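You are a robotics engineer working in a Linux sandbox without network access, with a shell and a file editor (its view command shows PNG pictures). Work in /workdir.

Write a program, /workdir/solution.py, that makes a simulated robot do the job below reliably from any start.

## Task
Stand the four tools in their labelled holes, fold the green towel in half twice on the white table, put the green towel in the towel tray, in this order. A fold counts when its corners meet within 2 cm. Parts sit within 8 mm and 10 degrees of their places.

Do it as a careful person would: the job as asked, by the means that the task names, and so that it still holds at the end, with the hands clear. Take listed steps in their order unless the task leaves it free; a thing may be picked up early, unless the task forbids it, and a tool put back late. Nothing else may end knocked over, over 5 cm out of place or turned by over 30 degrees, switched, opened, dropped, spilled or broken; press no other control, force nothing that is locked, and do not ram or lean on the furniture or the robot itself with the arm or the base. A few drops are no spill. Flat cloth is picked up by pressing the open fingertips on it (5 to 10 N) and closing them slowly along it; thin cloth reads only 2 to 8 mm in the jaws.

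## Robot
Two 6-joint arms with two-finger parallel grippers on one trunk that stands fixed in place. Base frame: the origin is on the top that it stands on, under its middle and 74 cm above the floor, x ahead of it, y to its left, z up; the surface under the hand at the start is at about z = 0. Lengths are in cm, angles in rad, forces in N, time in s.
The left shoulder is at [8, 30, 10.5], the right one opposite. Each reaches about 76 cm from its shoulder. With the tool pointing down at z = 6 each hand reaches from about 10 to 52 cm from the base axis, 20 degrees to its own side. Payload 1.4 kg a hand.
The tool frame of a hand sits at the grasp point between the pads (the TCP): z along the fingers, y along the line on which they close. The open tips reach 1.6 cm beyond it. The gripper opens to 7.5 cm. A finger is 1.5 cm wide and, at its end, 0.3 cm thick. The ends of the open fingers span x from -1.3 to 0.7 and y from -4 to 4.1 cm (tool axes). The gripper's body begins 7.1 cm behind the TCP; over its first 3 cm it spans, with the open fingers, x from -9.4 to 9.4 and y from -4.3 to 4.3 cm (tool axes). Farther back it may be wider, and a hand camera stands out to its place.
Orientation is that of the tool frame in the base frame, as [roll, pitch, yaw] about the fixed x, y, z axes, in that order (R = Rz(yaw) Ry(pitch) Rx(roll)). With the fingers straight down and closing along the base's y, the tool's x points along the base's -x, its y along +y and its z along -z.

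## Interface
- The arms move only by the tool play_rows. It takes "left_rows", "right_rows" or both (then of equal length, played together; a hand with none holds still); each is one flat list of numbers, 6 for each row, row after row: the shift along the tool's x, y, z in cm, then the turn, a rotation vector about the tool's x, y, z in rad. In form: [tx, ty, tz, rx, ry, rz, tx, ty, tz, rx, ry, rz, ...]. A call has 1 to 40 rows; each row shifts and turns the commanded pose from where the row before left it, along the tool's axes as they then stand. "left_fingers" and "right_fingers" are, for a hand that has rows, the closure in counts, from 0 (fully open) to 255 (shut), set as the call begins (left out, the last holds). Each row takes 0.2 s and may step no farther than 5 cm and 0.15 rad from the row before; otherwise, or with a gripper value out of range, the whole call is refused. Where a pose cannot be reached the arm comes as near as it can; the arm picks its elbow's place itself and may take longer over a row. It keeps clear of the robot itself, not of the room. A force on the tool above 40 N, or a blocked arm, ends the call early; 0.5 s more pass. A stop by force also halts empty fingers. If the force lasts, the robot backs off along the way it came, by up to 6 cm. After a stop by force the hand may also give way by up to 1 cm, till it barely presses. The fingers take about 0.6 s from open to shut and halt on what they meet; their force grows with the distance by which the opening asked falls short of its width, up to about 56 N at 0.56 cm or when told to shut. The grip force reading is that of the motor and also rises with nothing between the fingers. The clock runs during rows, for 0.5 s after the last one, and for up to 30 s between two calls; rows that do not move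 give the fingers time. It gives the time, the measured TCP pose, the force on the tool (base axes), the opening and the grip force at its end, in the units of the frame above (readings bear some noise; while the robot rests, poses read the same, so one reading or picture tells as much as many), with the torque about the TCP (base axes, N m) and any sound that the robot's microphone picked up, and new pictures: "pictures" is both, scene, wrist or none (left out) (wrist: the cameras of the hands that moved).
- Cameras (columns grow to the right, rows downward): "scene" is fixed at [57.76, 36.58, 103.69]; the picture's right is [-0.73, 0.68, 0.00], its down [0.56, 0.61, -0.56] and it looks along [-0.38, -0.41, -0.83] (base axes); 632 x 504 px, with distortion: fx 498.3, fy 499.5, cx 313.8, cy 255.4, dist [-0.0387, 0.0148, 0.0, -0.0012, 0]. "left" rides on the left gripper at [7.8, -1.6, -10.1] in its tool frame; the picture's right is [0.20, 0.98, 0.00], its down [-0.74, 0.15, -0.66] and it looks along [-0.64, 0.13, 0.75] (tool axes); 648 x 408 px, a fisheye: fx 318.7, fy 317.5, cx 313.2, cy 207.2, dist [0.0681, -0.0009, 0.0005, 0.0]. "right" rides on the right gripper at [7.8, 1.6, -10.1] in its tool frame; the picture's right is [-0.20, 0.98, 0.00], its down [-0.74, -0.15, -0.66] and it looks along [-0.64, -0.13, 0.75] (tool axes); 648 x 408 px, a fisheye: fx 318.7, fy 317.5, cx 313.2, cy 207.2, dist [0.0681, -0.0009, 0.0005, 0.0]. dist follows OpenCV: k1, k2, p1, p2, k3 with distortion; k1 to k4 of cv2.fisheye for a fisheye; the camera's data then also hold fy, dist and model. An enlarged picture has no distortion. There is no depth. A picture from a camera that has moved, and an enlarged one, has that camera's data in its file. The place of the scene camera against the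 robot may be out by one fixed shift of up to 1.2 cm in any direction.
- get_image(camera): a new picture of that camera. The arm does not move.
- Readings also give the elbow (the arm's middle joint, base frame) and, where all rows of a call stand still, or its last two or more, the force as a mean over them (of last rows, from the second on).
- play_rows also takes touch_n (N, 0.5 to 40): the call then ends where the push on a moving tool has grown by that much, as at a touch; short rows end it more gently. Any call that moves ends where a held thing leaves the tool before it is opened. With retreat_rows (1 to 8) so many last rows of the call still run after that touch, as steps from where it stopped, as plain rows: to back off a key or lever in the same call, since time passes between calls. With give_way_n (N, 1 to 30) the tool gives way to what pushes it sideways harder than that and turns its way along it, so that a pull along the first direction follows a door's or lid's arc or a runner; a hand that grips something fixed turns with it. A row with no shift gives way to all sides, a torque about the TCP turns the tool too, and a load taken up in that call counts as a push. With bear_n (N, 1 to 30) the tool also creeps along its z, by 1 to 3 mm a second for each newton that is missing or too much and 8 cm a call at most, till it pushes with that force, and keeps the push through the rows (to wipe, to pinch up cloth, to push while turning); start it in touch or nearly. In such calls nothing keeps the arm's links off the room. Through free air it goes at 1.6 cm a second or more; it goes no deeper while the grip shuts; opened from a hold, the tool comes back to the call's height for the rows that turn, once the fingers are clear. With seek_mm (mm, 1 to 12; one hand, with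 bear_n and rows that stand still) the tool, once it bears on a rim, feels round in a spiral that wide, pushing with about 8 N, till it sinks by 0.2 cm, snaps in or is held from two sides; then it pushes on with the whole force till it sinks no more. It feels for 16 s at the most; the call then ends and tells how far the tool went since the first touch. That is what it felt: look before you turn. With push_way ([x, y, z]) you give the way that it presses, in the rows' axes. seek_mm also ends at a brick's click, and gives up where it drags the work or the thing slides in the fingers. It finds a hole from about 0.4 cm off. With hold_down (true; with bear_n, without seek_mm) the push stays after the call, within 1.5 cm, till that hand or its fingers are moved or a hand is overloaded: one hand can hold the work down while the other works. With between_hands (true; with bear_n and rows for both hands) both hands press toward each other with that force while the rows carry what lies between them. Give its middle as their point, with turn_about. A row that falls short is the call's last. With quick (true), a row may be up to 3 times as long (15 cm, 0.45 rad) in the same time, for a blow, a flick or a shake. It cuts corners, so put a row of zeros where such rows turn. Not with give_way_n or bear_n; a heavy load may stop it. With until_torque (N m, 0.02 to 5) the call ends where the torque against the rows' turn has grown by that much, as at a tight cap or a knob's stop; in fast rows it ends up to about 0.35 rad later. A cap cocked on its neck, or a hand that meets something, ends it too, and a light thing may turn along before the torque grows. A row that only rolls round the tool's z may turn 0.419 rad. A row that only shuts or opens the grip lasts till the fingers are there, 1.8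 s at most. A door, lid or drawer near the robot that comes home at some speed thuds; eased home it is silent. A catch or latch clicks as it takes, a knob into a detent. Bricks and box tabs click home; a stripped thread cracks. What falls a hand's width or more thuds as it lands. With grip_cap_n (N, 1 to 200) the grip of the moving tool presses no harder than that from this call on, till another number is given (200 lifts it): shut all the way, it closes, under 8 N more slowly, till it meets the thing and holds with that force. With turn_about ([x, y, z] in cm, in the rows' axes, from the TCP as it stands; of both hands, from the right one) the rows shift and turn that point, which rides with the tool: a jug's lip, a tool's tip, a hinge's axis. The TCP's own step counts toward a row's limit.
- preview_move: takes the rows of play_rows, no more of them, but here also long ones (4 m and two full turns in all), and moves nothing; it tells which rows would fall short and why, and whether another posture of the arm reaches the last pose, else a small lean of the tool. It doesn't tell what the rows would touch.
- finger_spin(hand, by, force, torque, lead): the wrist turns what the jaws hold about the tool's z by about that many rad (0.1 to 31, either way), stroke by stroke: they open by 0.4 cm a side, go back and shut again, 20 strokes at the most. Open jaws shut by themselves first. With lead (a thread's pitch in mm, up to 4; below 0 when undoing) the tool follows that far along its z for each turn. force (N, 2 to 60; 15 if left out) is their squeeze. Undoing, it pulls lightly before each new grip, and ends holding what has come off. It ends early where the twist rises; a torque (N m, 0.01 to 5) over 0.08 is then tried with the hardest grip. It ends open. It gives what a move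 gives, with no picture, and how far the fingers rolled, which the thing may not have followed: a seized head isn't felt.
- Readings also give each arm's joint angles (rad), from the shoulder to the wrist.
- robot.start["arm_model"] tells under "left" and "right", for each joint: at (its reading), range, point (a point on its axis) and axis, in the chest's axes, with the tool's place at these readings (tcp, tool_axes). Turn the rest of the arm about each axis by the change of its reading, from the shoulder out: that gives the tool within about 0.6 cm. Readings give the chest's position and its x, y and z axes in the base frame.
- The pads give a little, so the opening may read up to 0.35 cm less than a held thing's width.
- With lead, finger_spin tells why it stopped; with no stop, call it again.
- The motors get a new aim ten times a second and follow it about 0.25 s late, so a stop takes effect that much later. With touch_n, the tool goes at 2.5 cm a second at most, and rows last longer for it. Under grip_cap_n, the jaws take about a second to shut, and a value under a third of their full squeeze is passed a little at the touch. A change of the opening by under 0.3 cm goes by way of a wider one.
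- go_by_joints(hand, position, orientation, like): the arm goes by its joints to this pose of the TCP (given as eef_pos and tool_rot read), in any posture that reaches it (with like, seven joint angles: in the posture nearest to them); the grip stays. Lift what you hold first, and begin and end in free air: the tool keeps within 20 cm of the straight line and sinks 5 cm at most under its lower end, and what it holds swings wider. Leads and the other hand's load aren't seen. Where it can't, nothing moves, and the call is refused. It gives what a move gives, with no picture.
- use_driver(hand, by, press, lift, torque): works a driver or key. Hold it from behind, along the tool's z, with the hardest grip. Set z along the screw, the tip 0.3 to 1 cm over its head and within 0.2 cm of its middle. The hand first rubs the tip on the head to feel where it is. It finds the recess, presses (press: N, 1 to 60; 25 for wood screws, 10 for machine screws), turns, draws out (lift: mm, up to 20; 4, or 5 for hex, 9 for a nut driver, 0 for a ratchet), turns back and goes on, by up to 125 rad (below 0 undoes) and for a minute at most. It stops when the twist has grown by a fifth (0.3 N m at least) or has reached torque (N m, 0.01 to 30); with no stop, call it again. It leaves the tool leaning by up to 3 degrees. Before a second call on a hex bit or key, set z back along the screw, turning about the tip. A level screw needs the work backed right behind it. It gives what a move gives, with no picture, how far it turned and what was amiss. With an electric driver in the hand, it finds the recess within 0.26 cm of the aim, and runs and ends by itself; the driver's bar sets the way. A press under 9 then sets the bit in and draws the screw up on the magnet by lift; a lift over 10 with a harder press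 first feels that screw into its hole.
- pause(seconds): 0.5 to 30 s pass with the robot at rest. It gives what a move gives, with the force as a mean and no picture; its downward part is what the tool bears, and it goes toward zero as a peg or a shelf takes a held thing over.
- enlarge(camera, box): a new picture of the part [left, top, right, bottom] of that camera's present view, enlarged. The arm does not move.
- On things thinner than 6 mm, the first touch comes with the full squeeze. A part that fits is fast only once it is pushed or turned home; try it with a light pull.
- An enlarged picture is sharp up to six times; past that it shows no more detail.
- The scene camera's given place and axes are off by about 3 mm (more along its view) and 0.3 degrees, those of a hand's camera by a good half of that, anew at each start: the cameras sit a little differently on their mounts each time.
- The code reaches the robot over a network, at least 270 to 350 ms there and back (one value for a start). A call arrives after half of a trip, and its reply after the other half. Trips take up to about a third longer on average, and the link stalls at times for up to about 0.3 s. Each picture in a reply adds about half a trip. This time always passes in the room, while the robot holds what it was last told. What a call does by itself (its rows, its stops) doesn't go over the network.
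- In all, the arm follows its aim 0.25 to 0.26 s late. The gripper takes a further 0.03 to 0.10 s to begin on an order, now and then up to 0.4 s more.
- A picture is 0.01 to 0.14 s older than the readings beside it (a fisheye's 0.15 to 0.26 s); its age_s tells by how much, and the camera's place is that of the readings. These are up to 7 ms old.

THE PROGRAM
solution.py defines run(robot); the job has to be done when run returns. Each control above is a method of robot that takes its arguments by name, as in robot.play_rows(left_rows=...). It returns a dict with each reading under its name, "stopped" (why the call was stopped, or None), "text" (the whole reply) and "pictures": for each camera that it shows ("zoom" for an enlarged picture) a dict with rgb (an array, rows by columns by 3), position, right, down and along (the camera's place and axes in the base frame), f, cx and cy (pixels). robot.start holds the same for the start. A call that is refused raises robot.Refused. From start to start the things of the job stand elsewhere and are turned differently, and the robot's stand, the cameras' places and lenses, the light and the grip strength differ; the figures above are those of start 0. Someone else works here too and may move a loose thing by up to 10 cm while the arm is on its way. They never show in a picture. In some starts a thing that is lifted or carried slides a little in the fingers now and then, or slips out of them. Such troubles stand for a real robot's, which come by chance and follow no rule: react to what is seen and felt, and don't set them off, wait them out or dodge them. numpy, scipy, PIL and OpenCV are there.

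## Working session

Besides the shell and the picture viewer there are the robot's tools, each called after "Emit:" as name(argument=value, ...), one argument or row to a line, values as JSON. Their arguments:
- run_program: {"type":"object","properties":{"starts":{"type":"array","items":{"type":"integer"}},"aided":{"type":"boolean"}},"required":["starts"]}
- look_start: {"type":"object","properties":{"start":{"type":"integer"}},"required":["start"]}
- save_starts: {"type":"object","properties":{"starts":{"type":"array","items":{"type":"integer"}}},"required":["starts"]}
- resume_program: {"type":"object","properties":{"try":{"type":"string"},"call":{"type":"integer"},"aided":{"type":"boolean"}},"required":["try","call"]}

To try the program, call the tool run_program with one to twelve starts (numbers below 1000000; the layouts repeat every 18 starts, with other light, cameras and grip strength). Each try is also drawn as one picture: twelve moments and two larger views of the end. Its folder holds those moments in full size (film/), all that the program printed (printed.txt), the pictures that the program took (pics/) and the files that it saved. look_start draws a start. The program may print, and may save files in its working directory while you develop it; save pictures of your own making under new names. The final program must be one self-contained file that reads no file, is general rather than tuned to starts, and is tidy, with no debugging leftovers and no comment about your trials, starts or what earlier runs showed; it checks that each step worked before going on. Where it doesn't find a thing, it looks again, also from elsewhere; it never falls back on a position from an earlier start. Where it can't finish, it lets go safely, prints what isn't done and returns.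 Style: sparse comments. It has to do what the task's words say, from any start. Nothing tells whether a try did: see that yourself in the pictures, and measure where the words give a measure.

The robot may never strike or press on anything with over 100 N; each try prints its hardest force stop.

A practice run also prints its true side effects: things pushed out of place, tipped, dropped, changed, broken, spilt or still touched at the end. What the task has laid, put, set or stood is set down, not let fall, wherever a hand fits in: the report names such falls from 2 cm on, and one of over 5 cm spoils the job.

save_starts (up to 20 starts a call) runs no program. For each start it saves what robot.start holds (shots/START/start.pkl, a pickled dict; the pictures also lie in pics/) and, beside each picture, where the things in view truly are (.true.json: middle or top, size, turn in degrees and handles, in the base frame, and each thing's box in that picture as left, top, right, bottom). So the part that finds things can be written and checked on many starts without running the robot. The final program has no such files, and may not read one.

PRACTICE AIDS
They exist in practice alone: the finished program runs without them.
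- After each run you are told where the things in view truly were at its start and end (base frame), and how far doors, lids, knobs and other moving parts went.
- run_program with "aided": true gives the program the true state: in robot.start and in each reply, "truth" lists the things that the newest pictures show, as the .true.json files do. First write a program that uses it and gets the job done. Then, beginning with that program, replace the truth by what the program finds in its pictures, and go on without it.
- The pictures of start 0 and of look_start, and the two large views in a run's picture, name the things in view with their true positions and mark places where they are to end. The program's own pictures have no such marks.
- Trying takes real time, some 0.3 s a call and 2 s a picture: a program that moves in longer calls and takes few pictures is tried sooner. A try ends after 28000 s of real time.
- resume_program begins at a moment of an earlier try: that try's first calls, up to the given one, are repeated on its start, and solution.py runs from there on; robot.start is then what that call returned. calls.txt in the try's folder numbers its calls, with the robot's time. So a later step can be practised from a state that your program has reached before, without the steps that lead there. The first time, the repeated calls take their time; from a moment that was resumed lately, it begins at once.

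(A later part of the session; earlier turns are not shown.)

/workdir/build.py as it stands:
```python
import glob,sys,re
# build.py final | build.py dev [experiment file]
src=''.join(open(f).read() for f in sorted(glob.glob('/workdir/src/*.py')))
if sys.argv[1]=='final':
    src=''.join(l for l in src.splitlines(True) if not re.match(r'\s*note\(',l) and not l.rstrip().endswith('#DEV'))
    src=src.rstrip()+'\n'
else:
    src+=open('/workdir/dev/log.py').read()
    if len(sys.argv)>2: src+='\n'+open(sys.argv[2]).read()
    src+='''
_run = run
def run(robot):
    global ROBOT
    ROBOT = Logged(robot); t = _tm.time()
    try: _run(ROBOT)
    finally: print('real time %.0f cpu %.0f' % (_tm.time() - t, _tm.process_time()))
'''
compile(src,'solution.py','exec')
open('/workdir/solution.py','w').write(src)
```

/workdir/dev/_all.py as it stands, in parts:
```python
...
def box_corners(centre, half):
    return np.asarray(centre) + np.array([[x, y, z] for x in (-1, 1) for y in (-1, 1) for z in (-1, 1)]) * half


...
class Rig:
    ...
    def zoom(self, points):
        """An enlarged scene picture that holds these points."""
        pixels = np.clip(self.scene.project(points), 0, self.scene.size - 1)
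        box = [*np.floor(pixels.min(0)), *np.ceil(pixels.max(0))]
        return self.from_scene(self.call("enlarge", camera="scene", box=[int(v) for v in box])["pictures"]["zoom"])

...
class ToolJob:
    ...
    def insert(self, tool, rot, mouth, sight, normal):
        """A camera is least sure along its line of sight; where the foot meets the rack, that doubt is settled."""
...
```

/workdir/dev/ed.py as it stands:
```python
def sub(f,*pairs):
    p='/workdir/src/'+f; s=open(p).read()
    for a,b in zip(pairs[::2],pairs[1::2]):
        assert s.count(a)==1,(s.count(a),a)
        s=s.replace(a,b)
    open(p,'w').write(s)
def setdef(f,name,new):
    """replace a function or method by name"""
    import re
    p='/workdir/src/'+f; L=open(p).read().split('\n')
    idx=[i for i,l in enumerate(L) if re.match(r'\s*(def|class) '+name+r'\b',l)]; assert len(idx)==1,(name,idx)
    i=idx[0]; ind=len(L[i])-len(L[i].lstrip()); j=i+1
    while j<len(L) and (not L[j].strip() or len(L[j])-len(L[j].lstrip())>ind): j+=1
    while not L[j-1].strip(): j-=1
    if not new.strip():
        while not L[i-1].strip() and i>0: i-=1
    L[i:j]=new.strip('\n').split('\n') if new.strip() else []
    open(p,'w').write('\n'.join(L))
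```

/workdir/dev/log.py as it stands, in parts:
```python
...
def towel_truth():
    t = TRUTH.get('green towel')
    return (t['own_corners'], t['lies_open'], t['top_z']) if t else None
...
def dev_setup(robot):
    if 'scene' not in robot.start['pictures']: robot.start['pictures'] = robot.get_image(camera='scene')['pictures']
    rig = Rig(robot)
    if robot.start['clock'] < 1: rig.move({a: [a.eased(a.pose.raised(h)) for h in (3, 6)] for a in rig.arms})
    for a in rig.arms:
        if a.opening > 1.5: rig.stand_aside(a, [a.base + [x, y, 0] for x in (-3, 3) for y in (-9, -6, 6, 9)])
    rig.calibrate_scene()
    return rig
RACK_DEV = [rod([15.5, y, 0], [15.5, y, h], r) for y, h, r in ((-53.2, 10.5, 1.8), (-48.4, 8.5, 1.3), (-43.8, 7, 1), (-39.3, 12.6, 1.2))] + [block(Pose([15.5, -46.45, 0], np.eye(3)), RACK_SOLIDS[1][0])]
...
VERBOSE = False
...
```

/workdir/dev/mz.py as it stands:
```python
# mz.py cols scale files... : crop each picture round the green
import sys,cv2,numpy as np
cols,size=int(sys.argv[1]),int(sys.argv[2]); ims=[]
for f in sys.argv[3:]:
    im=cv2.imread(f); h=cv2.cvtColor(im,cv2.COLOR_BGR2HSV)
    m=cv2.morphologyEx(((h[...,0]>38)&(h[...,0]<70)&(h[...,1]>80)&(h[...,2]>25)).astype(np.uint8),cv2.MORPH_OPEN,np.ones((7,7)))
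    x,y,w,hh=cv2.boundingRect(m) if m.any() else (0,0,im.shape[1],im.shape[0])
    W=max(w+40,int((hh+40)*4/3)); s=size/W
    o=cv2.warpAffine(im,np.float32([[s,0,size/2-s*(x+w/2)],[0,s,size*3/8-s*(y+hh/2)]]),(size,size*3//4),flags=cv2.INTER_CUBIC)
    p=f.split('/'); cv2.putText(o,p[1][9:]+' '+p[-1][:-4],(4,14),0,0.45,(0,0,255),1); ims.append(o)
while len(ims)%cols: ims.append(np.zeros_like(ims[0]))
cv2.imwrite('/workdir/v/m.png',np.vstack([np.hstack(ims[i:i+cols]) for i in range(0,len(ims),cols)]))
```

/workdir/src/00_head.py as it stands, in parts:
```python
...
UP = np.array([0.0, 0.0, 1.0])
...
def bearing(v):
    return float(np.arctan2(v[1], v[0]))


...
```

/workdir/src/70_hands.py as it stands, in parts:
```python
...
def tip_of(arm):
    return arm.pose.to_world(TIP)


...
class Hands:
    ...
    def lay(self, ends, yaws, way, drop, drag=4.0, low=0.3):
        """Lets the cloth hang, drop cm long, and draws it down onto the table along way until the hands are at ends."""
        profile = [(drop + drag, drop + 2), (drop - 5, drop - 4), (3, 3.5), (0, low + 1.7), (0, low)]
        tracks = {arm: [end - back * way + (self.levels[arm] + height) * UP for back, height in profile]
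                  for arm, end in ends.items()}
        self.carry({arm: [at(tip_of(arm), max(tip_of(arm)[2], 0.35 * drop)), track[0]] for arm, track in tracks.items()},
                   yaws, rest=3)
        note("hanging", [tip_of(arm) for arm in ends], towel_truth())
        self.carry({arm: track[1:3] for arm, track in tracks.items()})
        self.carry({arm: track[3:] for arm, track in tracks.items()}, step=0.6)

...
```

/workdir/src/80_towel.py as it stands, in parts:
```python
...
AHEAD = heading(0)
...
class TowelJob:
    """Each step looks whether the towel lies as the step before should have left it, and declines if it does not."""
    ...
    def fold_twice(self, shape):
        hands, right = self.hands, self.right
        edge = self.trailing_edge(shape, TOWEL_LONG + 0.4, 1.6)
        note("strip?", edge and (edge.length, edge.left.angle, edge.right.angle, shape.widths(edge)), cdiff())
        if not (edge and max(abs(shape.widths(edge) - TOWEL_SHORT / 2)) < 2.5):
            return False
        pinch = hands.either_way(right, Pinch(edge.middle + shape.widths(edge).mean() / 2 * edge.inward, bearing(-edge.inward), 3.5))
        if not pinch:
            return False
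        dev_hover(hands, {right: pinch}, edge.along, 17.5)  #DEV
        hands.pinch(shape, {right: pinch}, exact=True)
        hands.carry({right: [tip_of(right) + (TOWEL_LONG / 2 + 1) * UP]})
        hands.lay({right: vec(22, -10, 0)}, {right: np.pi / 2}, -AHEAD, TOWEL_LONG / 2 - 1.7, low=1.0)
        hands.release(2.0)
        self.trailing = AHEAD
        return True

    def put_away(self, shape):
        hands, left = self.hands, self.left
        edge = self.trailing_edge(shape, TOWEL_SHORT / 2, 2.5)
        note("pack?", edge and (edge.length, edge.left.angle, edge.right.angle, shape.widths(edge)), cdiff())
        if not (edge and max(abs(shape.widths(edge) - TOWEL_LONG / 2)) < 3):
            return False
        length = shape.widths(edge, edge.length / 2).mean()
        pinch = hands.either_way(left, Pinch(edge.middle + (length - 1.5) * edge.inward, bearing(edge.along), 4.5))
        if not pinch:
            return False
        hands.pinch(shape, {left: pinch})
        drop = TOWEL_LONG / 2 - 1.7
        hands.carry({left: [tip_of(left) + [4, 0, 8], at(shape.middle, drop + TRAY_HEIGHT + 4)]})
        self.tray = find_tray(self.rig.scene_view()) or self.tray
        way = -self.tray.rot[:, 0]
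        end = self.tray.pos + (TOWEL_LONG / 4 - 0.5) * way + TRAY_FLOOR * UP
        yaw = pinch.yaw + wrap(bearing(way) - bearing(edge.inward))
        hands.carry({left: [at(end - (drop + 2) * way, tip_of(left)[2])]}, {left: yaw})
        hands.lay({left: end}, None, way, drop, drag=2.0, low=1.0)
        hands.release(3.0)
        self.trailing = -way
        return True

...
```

```bash
cd /workdir; grep -v "pics \|tray \[" runs/032_start4/printed.txt | sed 's/np.float64//g; s/array//g' | cut -c1-250 | head -90; python3 dev/mz.py 4 390 $(ls runs/032_start4/pics/*zoom.png | sort -V)
```

```text
[3 168s] scene shift [ 0.32 -0.03  0.32] [True, True]
[5 168s] 295 [([29.6, -19.6], 86), ([33.6, 4.5], 95), ([22.2, 1.3], 104), ([16.2, -11.4], 131)] ([[21.3, -13.7, 0.1], [30.3, -19.5, 1.0], [28.5, 3.7, 0.1], [23.9, 1.1, 0.1]], 0.24, 5.8)
[5 168s] == spread [0, 0, 1, 0, 0, 0, 0]
[5 168s] == open_flap [0, 1, 1, 0, 0, 0, 0]
[5 168s] flaps []
[5 168s] == lay_by_diagonal [1, 1, 1, 0, 0, 0, 0]
[7 179s] match [-0.2  1.5] 0.896
[12 191s] shut [('right', 2.18, ([0.7 , 0.47, 0.38]))]
[16 202s] hangs 21.376 ([[27.1, -1.1, 54.9], [26.6, -2.9, 46.2], [31.3, 3.5, 30.3], [21.8, -2.6, 30.0]], 0.1, 57.1)
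[19 209s] 295 [([24.9, -20.2], 113), ([44.4, 0.2], 106), ([36.9, 1.6], 89), ([26.6, -7.1], 89), ([25.8, -16.3], 132)] ([[38.5, -17.8, 9.5], [29.1, -19.1, 11.1], [26.2, -7.0, 0.1], [37.1, 1.7, 0.7]], 0.27, 15.5)
[19 209s] trail 26.826 [36.89  1.63  0.  ]
[24 221s] match [-1.  -0.9] 0.833
[33 238s] shut [('right', 1.06, ([-0.06,  0.35,  0.39]))]
[37 248s] hangs 42.491 ([[27.2, -10.1, 18.4], [29.9, 4.8, 8.3], [23.7, -7.4, 26.9], [26.2, -2.2, 47.7]], 0.13, 51.6)
[40 254s] 426 [([15.9, -40.6], 76), ([20.6, -43.3], 129), ([40.4, -38.3], 130), ([42.1, -9.0], 129), ([37.7, -7.8], 98)] ([[31.0, -30.8, 1.1], [37.6, -7.7, 0.4], [37.9, -38.8, 0.1], [36.9, -36.6, 22.2]], 0.28, 22.6)
[40 254s] trail 41.742 [37.67 -7.83  0.  ]
[45 269s] match [0.  0.5] 0.957
[52 285s] shut [('right', 0.26, ([0.07, 0.49, 0.24]))]
[56 295s] hangs 45.83 ([[24.0, -3.3, 24.7], [26.4, -2.3, 46.8], [17.8, -2.8, 15.1], [28.9, 2.2, 4.8]], 0.14, 50.1)
[59 301s] 464 [([15.2, -45.1], 42), ([34.9, -44.7], 134), ([38.9, -42.4], 130), ([42.3, -10.5], 111), ([34.8, -10.7], 103), ([29.7, -23.6], 98)] ([[31.9, -42.5, 0.3], [36.5, -40.1, 23.2], [29.2, -23.7, 0.1], [34.6, -10.3, 0.2]], 0.33, 23.6)
[59 301s] trail 43.125 [ 34.82 -10.7    0.  ]
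[61 310s] match [ 0.  -0.7] 0.924
[68 324s] shut [('left', 0.27, ([ 0.69, -0.71,  0.47]))]
[71 332s] hanging [([38.55,  5.38, 22.9 ]), ([ 50.24, -35.25,  22.89])] ([[48.1, -21.1, 1.1], [48.9, -33.2, 22.9], [41.5, -3.8, 7.9], [36.9, 7.1, 24.4]], 0.16, 25.9)
[80 350s] 714 [([22.2, -42.5], 68), ([41.4, -21.7], 104), ([28.5, -7.0], 100), ([11.8, 2.7], 97), ([8.0, -3.9], 128)] ([[41.7, -21.7, 0.6], [23.0, -42.7, 0.1], [28.8, -6.8, 0.3], [12.1, 2.9, 0.9]], 0.58, 2.4)
[80 350s] == open_flap [1, 1, 0, 0, 0, 0, 0]
[80 350s] flaps [(([11.83,  2.67]), ([ 41.37, -21.65]), 0.0728, (-0.37))]
[83 362s] match [ 0.8 -0.6] 0.903
[84 362s] match [0.4 0.7] 0.968
[91 378s] shut [('left', 0.22, ([-0.06,  0.08,  0.33])), ('right', 0.27, ([ 0.98, -0.17,  0.25]))]
Trying again: the right hand cannot reach far enough
[100 400s] 730 [([22.9, -41.9], 65), ([42.0, -21.5], 98), ([28.5, -6.8], 113), ([12.7, 2.6], 118), ([8.0, -3.1], 131)] ([[42.4, -21.5, 0.4], [23.6, -42.0, 0.1], [28.8, -6.7, 0.2], [12.4, 2.9, 0.2]], 0.6, 2.5)
[100 400s] == open_flap [1, 2, 0, 0, 0, 0, 0]
[100 400s] flaps [(([12.67,  2.55]), ([ 42.04, -21.46]), 0.0282, (-0.36)), (([ 8.  , -3.14]), ([ 42.04, -21.46]), 0.0081, (-0.27))]
[103 411s] match [ 1.  -1.1] 0.878
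[104 411s] match [0.4 0.7] 0.961
[112 428s] shut [('left', 0.74, ([-0.43, -0.3 ,  0.4 ])), ('right', 0.28, ([ 1.02, -0.29,  0.28]))]
Trying again: the right hand cannot reach far enough
[121 446s] 724 [([23.7, -41.5], 63), ([42.4, -21.9], 101), ([28.9, -6.8], 123), ([13.5, 2.2], 121), ([8.6, -2.4], 122)] ([[42.9, -22.0, 0.5], [24.1, -41.8, 0.1], [29.1, -6.6, 0.2], [13.2, 2.4, 0.1]], 0.6, 2.6)
[121 446s] == open_flap [1, 3, 0, 0, 0, 0, 0]
[121 446s] flaps [(([13.45,  2.16]), ([ 42.45, -21.87]), 0.013, (-0.37))]
[124 458s] match [ 1.  -0.8] 0.848
[125 458s] match [0.4 0.7] 0.963
[135 478s] shut [('left', 0.46, ([-0.33, -0.46,  0.36])), ('right', 0.26, ([ 1.13, -0.18,  0.31]))]
Trying again: the right hand cannot reach far enough
[144 495s] 719 [([23.7, -41.3], 62), ([42.9, -21.8], 98), ([29.1, -6.6], 118), ([13.6, 2.2], 122), ([9.0, -2.0], 127)] ([[43.3, -22.0, 0.5], [24.0, -41.6, 0.1], [29.4, -6.5, 0.2], [13.5, 2.5, 0.1]], 0.59, 2.5)
[144 495s] == open_flap [1, 4, 0, 0, 0, 0, 0]
[144 495s] flaps [(([13.61,  2.22]), ([ 42.95, -21.82]), 0.0238, (-0.36))]
[147 505s] match [ 0.9 -1.2] 0.837
[148 505s] match [0. 0.] 0.944
[158 524s] shut [('left', 1.29, ([-0.39, -0.08,  0.39])), ('right', 0.73, ([-0.02,  0.14,  0.08]))]
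[161 534s] hanging [([13.96, -2.8 , 27.24]), ([ 16.81, -36.24,  26.2 ])] ([[16.6, -37.9, 26.9], [17.9, -34.3, 0.7], [12.6, 0.4, 5.5], [16.0, -0.7, 26.4]], 0.12, 30.0)
[169 554s] 980 [([21.6, -34.9], 100), ([49.3, -34.6], 96), ([45.9, 3.3], 105), ([24.7, 3.6], 97)] ([[49.5, -34.9, 0.2], [21.1, -35.2, 0.1], [24.4, 3.9, 0.1], [45.9, 3.7, 0.1]], 0.84, 2.5)
[169 554s] == spread [1, 4, 1, 0, 0, 0, 0]
[172 565s] match [-0.5 -0.3] 0.953
[173 565s] match [0.5 0.1] 0.937
[184 586s] shut [('left', 0.21, ([-0.07,  0.08,  0.22])), ('right', 0.47, ([ 0.12, -0.1 ,  0.04]))]
[187 594s] hanging [([50.14,  1.53, 26.8 ]), ([ 51.61, -32.76,  26.73])] ([[53.4, -34.9, 1.8], [50.6, -35.3, 24.6], [49.5, 3.3, 27.0], [50.7, 3.5, 2.8]], 0.09, 27.9)
[195 613s] 1088 [([19.5, -35.0], 92), ([47.4, -35.5], 95), ([45.8, 3.2], 104), ([18.9, 3.2], 86)] ([[47.4, -35.9, 0.1], [19.0, -35.2, 0.1], [19.0, 3.3, 0.8], [46.3, 3.3, 0.8]], 0.93, 1.6)
[195 613s] == fold_once [1, 4, 1, 1, 0, 0, 0]
[195 613s] flat? (38.70759648207104, (1.8227401639214929), (1.6567237320459247), ([27.6, 28.4]))
[206 642s] match [-0.2  0. ] 0.951
[206 642s] error left [-0.13 -0.05 -0.49] [-1.03 -1.59 -3.16] 0.913
[207 642s] match [-0.6  0. ] 0.959
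[207 642s] error right [-0.22  0.02 -0.18] [-0.02  1.32 -2.65] 0.978
[219 658s] shut [('left', 0.88, ([-0.13,  0.18,  0.18])), ('right', 0.96, ([ 0.23, -0.24,  0.03]))]
[222 665s] hanging [([39.47,  1.14, 14.36]), ([ 40.52, -35.29,  14.43])] ([[42.1, -37.1, 1.4], [37.6, -35.9, 1.5], [38.9, 3.3, 2.5], [40.2, 2.2, 1.7]], 0.11, 15.5)
[230 687s] 616 [([22.4, -37.0], 110), ([36.8, -36.6], 98), ([33.6, 3.0], 109), ([20.0, 2.2], 89)] ([[36.9, -36.9, 0.1], [36.2, -36.0, 0.1], [33.7, 3.2, 0.1], [34.5, 2.0, 0.7]], 0.5, 1.9)
[230 687s] == fold_twice [1, 4, 1, 1, 1, 0, 0]
[230 687s] strip? (39.21969511960768, (1.5609842117817307), (1.9156821812326372), ([14.3 , 15.55])) (([-0.7,  0.9,  0. ]), ([-0.8,  1.2, -0.6]), ([-2.4, 38.9,  0.6]), 'max 40.2 40.2')
[236 704s] match [0. 0.] 1.0
[236 704s] error right [-0.79  0.39 -0.53] [-2.61 -6.75 -4.17] 0.814
[245 719s] shut [('right', 0.26, ([-0.15,  0.  ,  0.14]))]
[249 730s] hanging [([43.51, -9.95, 20.14])] ([[43.5, -11.7, 0.4], [43.1, -22.2, 0.1], [33.4, -16.2, 0.6], [41.7, -8.3, 0.5]], 0.14, 20.5)
[256 742s] 286 [([19.3, -12.7], 88), ([37.2, -23.1], 131), ([43.3, -21.0], 90), ([35.8, -3.3], 98), ([22.8, -5.8], 104)] ([[41.1, -11.9, 1.3], [43.4, -21.2, 0.1], [32.4, -16.8, 0.1], [37.4, -8.0, 0.1]], 0.24, 4.7)
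[256 742s] == put_away [1, 4, 1, 1, 1, 1, 0]
[256 742s] pack? (13.236029122535326, (1.7168319831877106), (1.8121405051057173), ([19.25, 12.  ])) (([ 2.3, -9.3, -1.2]), ([-5. , -8.8,  0. ]), ([-3.7,  3.9, -1.2]), 'max 14.5 14.5')
[256 742s] == fold_twice [1, 4, 1, 1, 2, 1, 0]
[256 742s] strip? None (([ 2.3, -9.3, -1.2]), ([-5. , -8.8,  0. ]), ([-3.7,  3.9, -1.2]), 'max 14.5 14.5')
[256 742s] == fold_once [1, 4, 1, 2, 2, 1, 0]
[256 742s] flat? None
[256 742s] == spread [1, 4, 2, 2, 2, 1, 0]
[256 742s] == open_flap [1, 5, 2, 2, 2, 1, 0]
[256 742s] == lay_by_diagonal [2, 5, 2, 2, 2, 1, 0]
real time 1291 cpu 35
```

View /workdir/v/m.png

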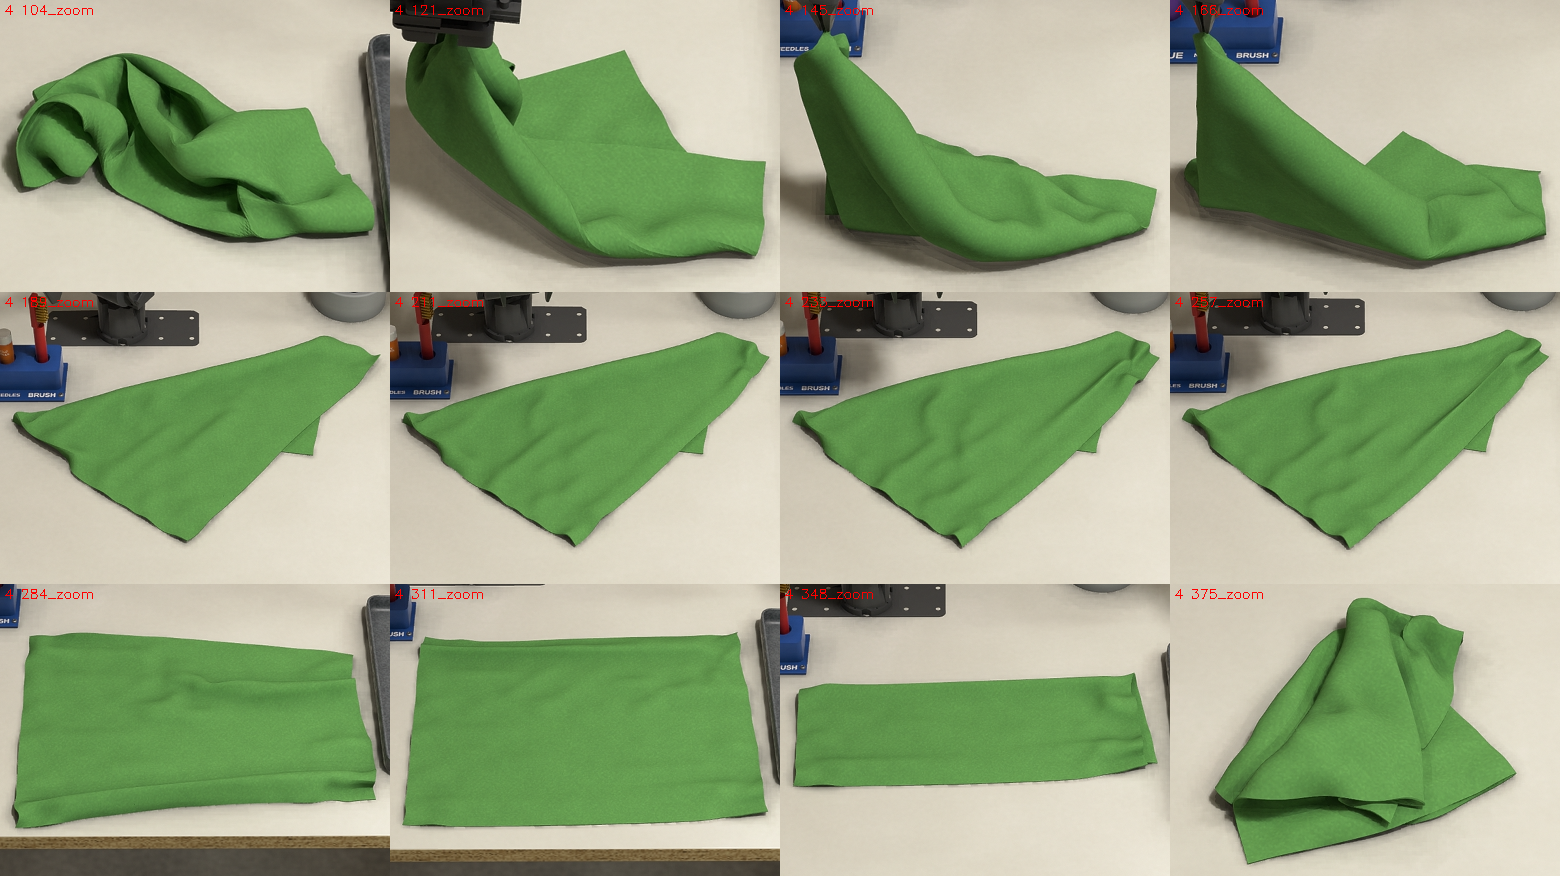

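```bash
cd /workdir; for r in 029 030; do grep -v "share\|match" runs/${r}_start4/printed.txt | sed 's/np.float64//g; s/array//g' | cut -c1-290; done; cat dev/e15.py;  python3 dev/mz.py 3 520 $(ls runs/029_start4/pics/*zoom.png | sort -V | tail -4) $(ls runs/032_start4/pics/*right.png | sort -V | tail -5)
```

```text
[1 0s] route 0 0 0 2.096
[3 564s] scene shift [ 0.32 -0.03  0.32] [True, True]
[4 564s] 1032 [([21.6, -36.6], 95), ([47.4, -35.5], 89), ([46.1, 2.5], 105), ([19.2, 2.5], 89)] ([[22.3, -35.1, 0.1], [47.7, -35.7, 0.1], [46.3, 2.7, 0.4], [19.4, 0.5, 0.1]], 0.86, 2.8)
[4 564s] route 0 0 0 3.912
[5 569s] route 0 0 0 2.075
[13 584s] touch left [ 0.07  0.03 -1.03] [ 0.17 -0.09] [-0.09 -1.27  9.13]
[13 584s] touch right [ 0.04 -0.17 -1.15] [ 0.29 -1.29] [-0.88  1.64  8.52]
[14 588s] shut [(0.26, ([ 0.02,  0.22, -1.02]), ([0.69, 0.09])), (0.36, ([ 0.05, -0.36, -1.17]), ([ 1.03, -1.12]))]
[16 591s] pinched [(0.19, ([ 0.13,  0.1 , -0.6 ])), (0.21, ([ 0.03, -0.23, -0.69]))] ([[22.3, -35.1, 0.1], [46.2, -36.0, 0.1], [44.3, 3.0, 0.4], [20.2, 0.5, 0.2]], 0.79, 2.6)
[17 594s] hanging [(0.19, ([37.03,  1.56, 13.7 ]), ([-0.6 , -0.3 , -0.99])), (0.21, ([ 38.  , -34.47,  14.09]), ([-2.02,  0.19, -1.41]))] ([[36.3, -36.5, 1.2], [37.1, -35.5, 1.1], [38.4, 3.2, 2.4], [32.3, 2.2, 0.2]], 0.14, 15.5)
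[19 598s] laid [(0.19, ([21.69,  1.21,  0.67])), (0.21, ([ 22.19, -34.72,   1.02]))] ([[34.3, -36.9, 0.1], [35.2, -35.5, 0.1], [33.1, 3.2, 1.8], [30.2, 1.9, 0.3]], 0.45, 2.4)
[21 601s] route 0 0 0 3.362
[22 605s] route 0 0 0 0.824
[24 610s] 574 [([19.9, -35.9], 93), ([34.4, -36.2], 103), ([32.8, 2.4], 115), ([20.7, 3.3], 104)] ([[34.4, -36.7, 0.1], [35.1, -35.3, 0.1], [33.1, 3.2, 1.9], [30.2, 1.9, 0.3]], 0.49, 2.0)
[24 610s] route 0 0 0 3.026
[29 621s] touch right [ 0.01  0.   -0.97] [0.4 1.7] [ 2.26 -0.29  9.65]
[30 625s] shut [(1.26, ([-0.2 ,  0.02, -1.  ]), ([0.92, 1.87]))]
[32 628s] pinched [(0.68, ([-0.28, -0.02, -0.75]))] ([[36.0, -33.3, 0.1], [36.6, -31.8, 0.2], [33.1, 2.0, 1.9], [30.2, 1.1, 0.2]], 0.43, 3.6)
[33 631s] hanging [(0.21, ([ 28.08, -20.9 ,  19.08]), ([ 0.15,  0.41, -0.57]))] ([[34.9, -23.9, 2.7], [35.5, -26.3, 4.3], [37.5, -21.0, 1.5], [33.5, -21.7, 0.2]], 0.1, 21.8)
[35 636s] laid [(0.21, ([28.14, -0.09,  1.89]))] ([[37.9, -16.0, 1.9], [37.9, -15.5, 1.8], [37.0, -18.0, 0.1], [36.0, -16.7, 4.1]], 0.23, 4.2)
[37 639s] route 0 0 0 4.463
[39 643s] 288 [([25.0, -17.0], 111), ([36.9, -17.8], 110), ([35.4, 1.4], 119), ([21.9, -0.1], 110)] ([[38.0, -16.1, 1.8], [38.0, -15.5, 1.7], [37.1, -18.0, 0.1], [36.1, -16.8, 4.0]], 0.24, 4.0)
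real time 139 cpu 2
[2 0s] scene shift [ 0.3  -0.03  0.34] [True, True]
slow hang [1.  1.1 0. ] [2.6 1.  4.1] laid [0.8 1.5 0. ] [-3.5  0.9  0.3] y [-37.1 -35.6   3.1   2.2]
tight hang [0.8 1.2 0.1] [2.1 1.1 4.1] laid [0.4 1.3 0.2] [-3.2  0.9  0.4] y [-37.8 -36.5   2.4   1.5]
yaw+ hang [0.5 1.3 0.2] [1.6 1.3 4. ] laid [0.3 1.3 0.2] [-3.4  1.1  0.3] y [-37.3 -36.    3.1   2. ]
vslow hang [0.6 1.2 0.1] [2.2 1.3 4.1] laid [0.4 1.2 0.2] [-3.4  1.   0.3] y [-37.1 -35.9   3.1   2.1]
shallow hang [0.5 1.2 0.3] [3.3 1.  4.3] laid [0.3 1.3 0.2] [-3.4  1.1  0.3] y [-36.9 -35.6   3.4   2.3]
away hang [0.5 1.1 0.4] [2.2 0.9 3.9] laid [1.5 1.3 0. ] [ 5.4  1.1 -0.5] y [-37.3 -36.    3.3   2.2]
slow hang [0.4 1.2 0.3] [1.1 1.2 4. ] laid [0.4 1.3 0.2] [-3.3  1.   0.3] y [-37.1 -35.8   3.2   2.2]
real time 167 cpu 1
def run(robot):
    rig = dev_setup(robot); L, R = rig.arms; H = dev_hands(rig)
    def go(way, d, yaw=0, **k): H.carry({L: [vec(x, 1.5, z) for x, z in way], R: [vec(x + 1, 1.5 - d, z) for x, z in way]}, {L: -1.54 + yaw, R: 1.6 + yaw}, **k)
    for name, d, yaw, way, step in (('slow', 36.5, 0, [(40, 15), (30, 9), (24, 3), (21, .5)], 2), ('tight', 38, 0, [(40, 15), (30, 9), (24, 3), (21, .5)], 2),
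            ('yaw+', 36.5, .15, [(40, 15), (30, 9), (24, 3), (21, .5)], 2), ('vslow', 36.5, 0, [(40, 15), (30, 9), (24, 3), (21, .5)], 0.8),
            ('shallow', 36.5, 0, [(48, 15), (21, .5)], 2), ('away', 36.5, 0, [(23, 15), (33, 9), (39, 3), (42, .5)], 2), ('slow', 36.5, 0, [(40, 15), (30, 9), (24, 3), (21, .5)], 2)):
        go([(way[0][0], 18)], d, yaw, rest=6); h = cdiff()[:2]
        go(way, d, yaw, step=step); print(name, 'hang', *h, 'laid', *cdiff()[:2], 'y', np.array(towel_truth()[0])[:, 1])
        rig.zoom(box_corners([30, -17, 0], [14, 24, 0]))
```

View /workdir/v/m.png

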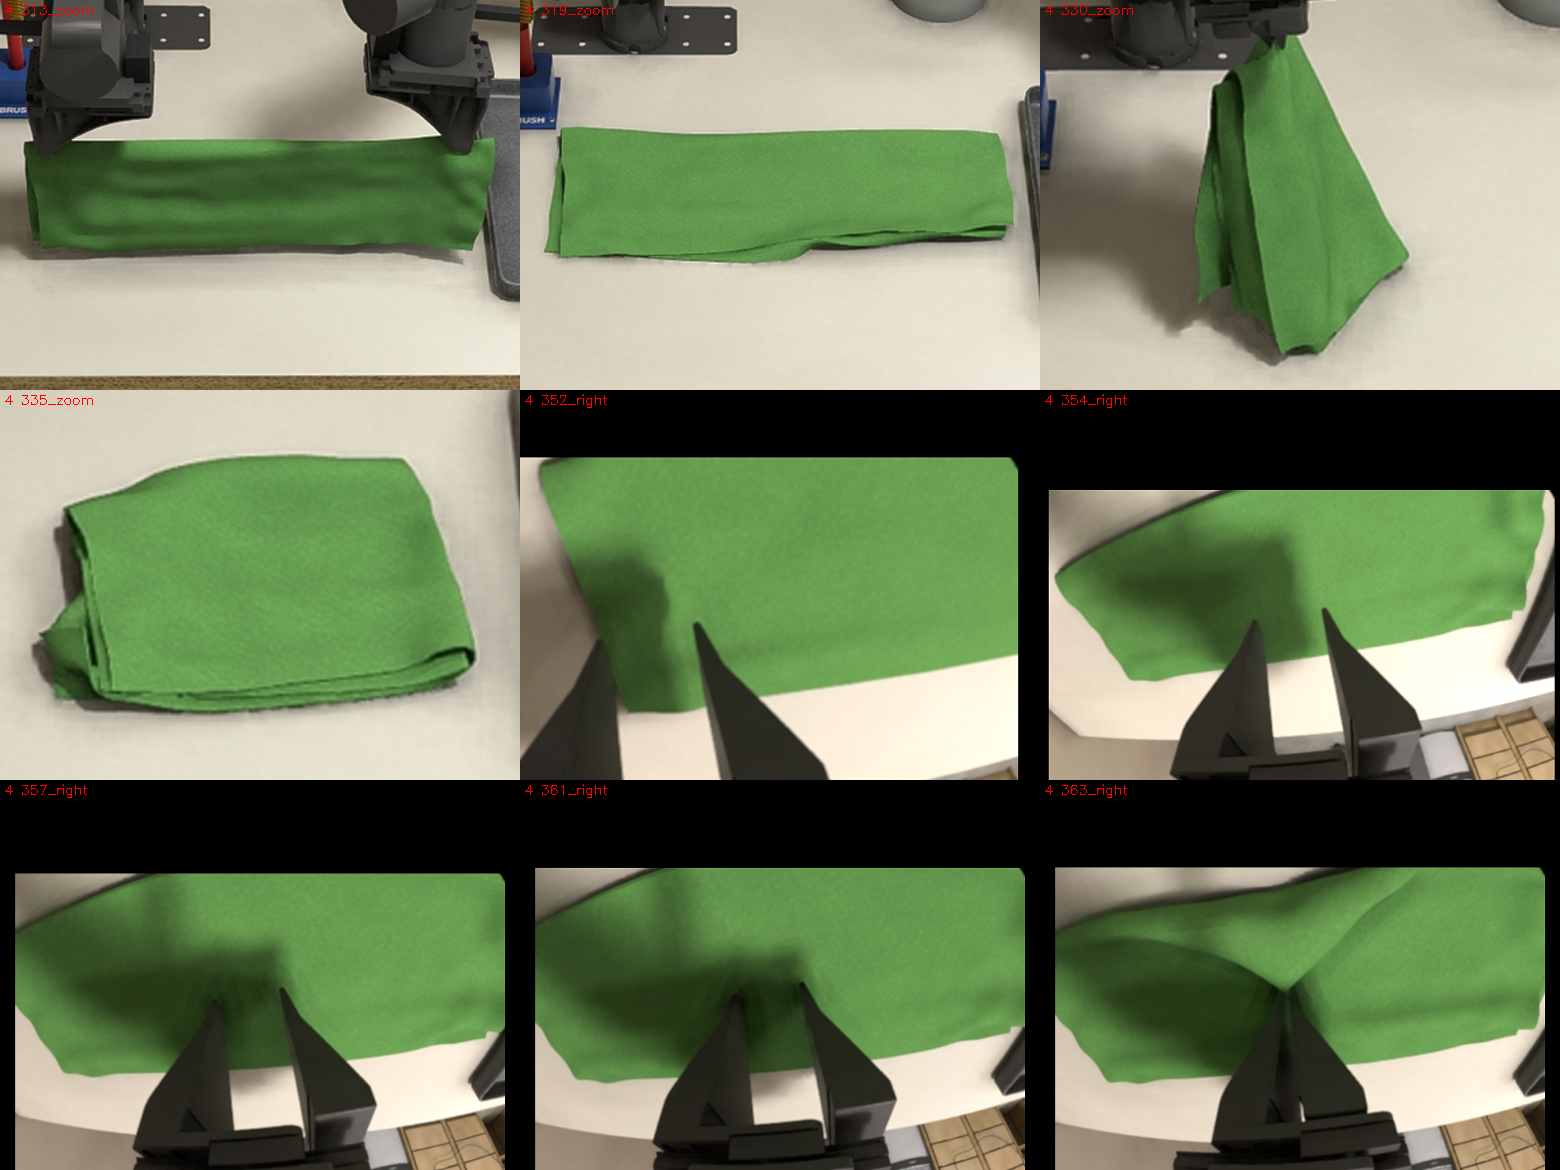

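```bash
cd /workdir && python3 - <<'E'
import sys; sys.path.insert(0,'/workdir/dev')
from ed import *
sub('80_towel.py','bearing(-edge.inward), 3.5))','bearing(-edge.inward), P.get("jaws2", 7.4)))',
'(length - 1.5) * edge.inward, bearing(edge.along), 4.5))','(length - P.get("inset3", 2.7)) * edge.inward, bearing(edge.along), P.get("jaws3", 7.4)))')
sub('70_hands.py','''        note("hanging", [tip_of(arm) for arm in ends], towel_truth())
''','''        note("hanging", [(arm.opening, tip_of(arm)) for arm in ends], towel_truth())
        if VERBOSE: self.rig.zoom(box_corners(np.mean([tip_of(arm) for arm in ends], 0) - 0.5 * drop * UP, [10, 12 * len(ends), 0.6 * drop]))  #DEV
''')
E
cat >> dev/log.py <<'E'
P = {}
def spread4():
    c = np.array(towel_truth()[0]); return 'rel', (c - c.mean(0)).round(1).tolist(), 'max %.1f %.1f' % (cdist(c[:, :2], c[:, :2]).max(), cdist(c, c).max())
_note = note
def note(*a):
    import io, contextlib
    b = io.StringIO()
    with contextlib.redirect_stdout(b): _note(*a)
    import re
    print(re.sub(r'(\d\.\d{3})\d+', r'\1', b.getvalue().replace('np.float64', '').replace('array', '').rstrip()))
E
cat > dev/e18.py <<'E'
COLLECT = True; VERBOSE = True; STOP_AT = 3
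def dev_hover(*a): EXACT[0] = True
def run(robot):
    rig = dev_setup(robot)
    job = TowelJob(rig, RACK_DEV); job.stage = 4; job.trailing = AHEAD
    try: job.run()
    except Stop: pass
E
python3 build.py dev dev/e18.py; sed -n 300,308p runs/032_start4/calls.txt | cut -c1-100
```

```text
300 670.3 s play_rows
301 676.6 s play_rows
302 678.3 s play_rows
303 681.5 s play_rows
304 686.7 s play_rows
305 687.1 s get_image
306 689.2 s enlarge
307 695.2 s play_rows
308 695.5 s get_image
```

Emit:
resume_program(
  try="032_start4",
  call=306,
  aided=true,
)

```text
start 4: the program ran to its end; ended at 756 s after 36 calls; force stops 0; side effects: none; picture: runs/033_start4/film.png
truly, at the start (base frame, cm): plate cleaner bottle middle [26.1, -28.1, 5.8], turned 116.0 degrees; bed glue tube middle [33.8, -38.1, 4.6], turned 105.0 degrees; nozzle needle tube middle [26.3, -47.2, 3.7], turned 93.0 degrees; nozzle brush middle [32.8, -53.0, 1.0], turned -110.0 degrees; green towel middle [26.6, -9.2, 1.6], its own corners [[21.3, -13.7, 0.1], [30.3, -19.5, 1.0], [28.5, 3.7, 0.1], [23.9, 1.1, 0.1]], 24% lying open; white table top [15.5, -14.0, 0.0], turned -90.0 degrees; tray top [30.0, 16.4, 0.4], turned 87.0 degrees; red motor plug middle [35.3, 43.8, 0.6], turned -180.0 degrees; towel tray middle [30.0, 16.4, 1.3], turned 87.0 degrees; blue motor plug middle [40.0, 48.8, 0.6], turned -180.0 degrees; green motor plug middle [25.9, 44.8, 0.6], turned -180.0 degrees; yellow motor plug middle [30.6, 49.8, 0.6], turned -180.0 degrees
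truly, at the end (base frame, cm): plate cleaner bottle middle [15.6, -53.2, 6.2], turned 45.0 degrees; bed glue tube middle [15.5, -48.3, 5.0], turned 55.0 degrees; nozzle needle tube middle [15.6, -43.8, 4.1], turned 63.0 degrees; nozzle brush middle [15.4, -39.3, 6.9], turned -17.0 degrees; green towel middle [28.8, -10.9, 1.1], its own corners [[38.0, -3.8, 0.3], [37.7, -5.3, 0.1], [40.4, -7.2, 0.6], [35.8, -3.4, 0.3]], 26% lying open; white table top [15.5, -14.0, 0.0], turned -90.0 degrees; tray top [30.0, 16.4, 0.4], turned 87.0 degrees; towel tray middle [30.0, 16.4, 1.3], turned 87.0 degrees; green motor plug middle [25.9, 44.8, 0.6], turned -180.0 degrees; red motor plug middle [35.3, 43.8, 0.6], turned -180.0 degrees; yellow motor plug middle [30.6, 49.8, 0.6], turned -180.0 degrees; blue motor plug middle [40.0, 48.8, 0.6], turned -180.0 degrees
103), ([38.1, -17.2], 77), ([40.0, -8.4], 86), ([37.4, -3.7], 105), ([17.6, -4.0], 97)] ([[38.0, -3.8, 0.3], [37.7, -5.3, 0.1], [40.4, -7.2, 0.6], [35.8, -3.4, 0.3]], 0.26, 3.0)
[28 741s] == put_away [0, 0, 0, 0, 1, 1, 0]
[28 741s] pack? (13.463, (1.829), (1.347), ([20.6 , 18.95])) (([-0.3, -1.5, -0.2]), ([ 4.6, -3.8,  0.3]), ([-2.2,  0.4,  0. ]), 'max 6.0 6.0')
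[28 741s] route 7 0 4 -6.016
Trying again: no clear way for the left hand
[29 741s] tray [29.9 16.   0. ] 177.617 0.729
[30 741s] 308 [([18.5, -18.3], 103), ([38.0, -17.2], 77), ([40.0, -8.4], 87), ([37.5, -3.7], 104), ([17.5, -4.1], 97)] ([[38.0, -3.8, 0.3], [37.7, -5.3, 0.1], [40.4, -7.2, 0.6], [35.8, -3.4, 0.3]], 0.26, 3.0)
[30 741s] == put_away [0, 0, 0, 0, 1, 2, 0]
[30 741s] pack? (13.460, (1.811), (1.347), ([20.6, 19. ])) (([-0.3, -1.5, -0.2]), ([ 4.6, -3.8,  0.3]), ([-2.2,  0.4,  0. ]), 'max 6.0 6.0')
[30 741s] route 7 0 4 -6.044
Trying again: no clear way for the left hand
[31 741s] tray [29.9 16.   0. ] 177.617 0.729
[32 741s] 308 [([18.5, -18.3], 103), ([38.0, -17.2], 77), ([40.0, -8.4], 86), ([37.4, -3.7], 105), ([17.6, -4.0], 97)] ([[38.0, -3.8, 0.3], [37.7, -5.3, 0.1], [40.4, -7.2, 0.6], [35.8, -3.4, 0.3]], 0.26, 3.0)
[32 741s] == put_away [0, 0, 0, 0, 1, 3, 0]
[32 741s] pack? (13.472, (1.828), (1.347), ([20.65, 18.95])) (([-0.3, -1.5, -0.2]), ([ 4.6, -3.8,  0.3]), ([-2.2,  0.4,  0. ]), 'max 6.0 6.0')
[32 741s] route 7 0 4 -5.998
Trying again: no clear way for the left hand
[33 741s] tray [29.9 16.   0. ] 177.617 0.729
[34 741s] 307 [([18.5, -18.3], 103), ([38.0, -17.2], 77), ([40.0, -8.4], 87), ([37.4, -3.7], 105), ([17.6, -4.0], 97)] ([[38.0, -3.8, 0.3], [37.7, -5.3, 0.1], [40.4, -7.2, 0.6], [35.8, -3.4, 0.3]], 0.26, 3.0)
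[34 741s] == put_away [0, 0, 0, 0, 1, 4, 0]
[34 741s] pack? (13.491, (1.828), (1.347), ([20.65, 19.  ])) (([-0.3, -1.5, -0.2]), ([ 4.6, -3.8,  0.3]), ([-2.2,  0.4,  0. ]), 'max 6.0 6.0')
[34 741s] route 7 0 4 -6.049
Trying again: no clear way for the left hand
[35 741s] tray [29.9 16.   0. ] 177.617 0.729
[36 741s] 307 [([18.5, -18.3], 103), ([38.0, -17.2], 77), ([40.0, -8.4], 87), ([37.4, -3.7], 105), ([17.6, -4.0], 97)] ([[38.0, -3.8, 0.3], [37.7, -5.3, 0.1], [40.4, -7.2, 0.6], [35.8, -3.4, 0.3]], 0.26, 3.0)
[36 741s] == put_away [0, 0, 0, 0, 1, 5, 0]
[36 741s] == fold_twice [0, 0, 0, 0, 2, 5, 0]
[36 741s] strip? None (([-0.3, -1.5, -0.2]), ([ 4.6, -3.8,  0.3]), ([-2.2,  0.4,  0. ]), 'max 6.0 6.0')
[36 741s] == fold_once [0, 0, 0, 1, 2, 5, 0]
real time 120 cpu 12
```

```bash
cd /workdir; grep -v "tray \[" runs/033_start4/printed.txt | cut -c1-250 | head -22; python3 dev/mz.py 3 520 $(ls runs/033_start4/pics/*right.png | sort -V | tail -2) $(ls runs/033_start4/pics/*zoom.png | sort -V | sed -n 2,3p)
```

```text
[3 692s] scene shift [ 0.32 -0.03  0.32] [True, True]
[5 692s] 616 [([22.4, -37.0], 110), ([36.8, -36.6], 98), ([33.6, 3.0], 109), ([20.0, 2.2], 90)] ([[36.9, -36.9, 0.1], [36.2, -36.0, 0.1], [33.7, 3.2, 0.1], [34.5, 2.0, 0.7]], 0.5, 1.9)
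[5 692s] == fold_twice [0, 0, 0, 0, 1, 0, 0]
[5 692s] strip? (39.213, (1.575), (1.913), ([14.25, 15.55])) (([-0.7,  0.9,  0. ]), ([-0.8,  1.2, -0.6]), ([-2.4, 38.9,  0.6]), 'max 40.2 40.2')
[7 699s] match [0. 0.] 1.0
[7 699s] error right [-0.84  0.37 -0.54] [-2.49 -7.02 -4.14] 0.81
[10 702s] pics low [([ 29.46, -17.33,   1.12])] ([[36.9, -36.9, 0.1], [36.2, -36.0, 0.1], [33.7, 3.2, 0.1], [34.5, 2.0, 0.7]], 0.5, 1.9)
[11 706s]   share right 0.982 0.721 8.79
[12 708s]   share right -0.518 1.924 10.17
[13 709s]   share right -0.03 1.695 7.84
[14 709s] pics pressed [([ 29.28, -17.27,   0.14])] ([[36.9, -36.9, 0.1], [36.2, -36.0, 0.1], [33.7, 3.2, 0.1], [34.5, 2.0, 0.7]], 0.5, 1.9)
[16 717s] pics shut [([ 29.03, -17.57,   0.13])] ([[37.1, -33.9, 0.1], [36.6, -33.5, 0.1], [34.0, 0.7, 0.4], [35.1, -1.6, 0.4]], 0.42, 3.6)
[16 717s] shut [('right', 0.37, ([-0.45, -0.27,  0.13]))]
[20 728s] hanging [(0.26, ([ 43.45, -10.06,  20.17]))] ([[45.4, -3.1, 4.0], [45.2, -4.1, 3.8], [42.2, -5.8, 0.1], [42.0, -3.8, 3.7]], 0.08, 23.4)
[28 741s] 307 [([18.5, -18.3], 103), ([38.1, -17.2], 77), ([40.0, -8.4], 86), ([37.4, -3.7], 105), ([17.6, -4.0], 97)] ([[38.0, -3.8, 0.3], [37.7, -5.3, 0.1], [40.4, -7.2, 0.6], [35.8, -3.4, 0.3]], 0.26, 3.0)
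[28 741s] == put_away [0, 0, 0, 0, 1, 1, 0]
[28 741s] pack? (13.463, (1.829), (1.347), ([20.6 , 18.95])) (([-0.3, -1.5, -0.2]), ([ 4.6, -3.8,  0.3]), ([-2.2,  0.4,  0. ]), 'max 6.0 6.0')
[28 741s] route 7 0 4 -6.016
Trying again: no clear way for the left hand
[30 741s] 308 [([18.5, -18.3], 103), ([38.0, -17.2], 77), ([40.0, -8.4], 87), ([37.5, -3.7], 104), ([17.5, -4.1], 97)] ([[38.0, -3.8, 0.3], [37.7, -5.3, 0.1], [40.4, -7.2, 0.6], [35.8, -3.4, 0.3]], 0.26, 3.0)
[30 741s] == put_away [0, 0, 0, 0, 1, 2, 0]
[30 741s] pack? (13.460, (1.811), (1.347), ([20.6, 19. ])) (([-0.3, -1.5, -0.2]), ([ 4.6, -3.8,  0.3]), ([-2.2,  0.4,  0. ]), 'max 6.0 6.0')
```

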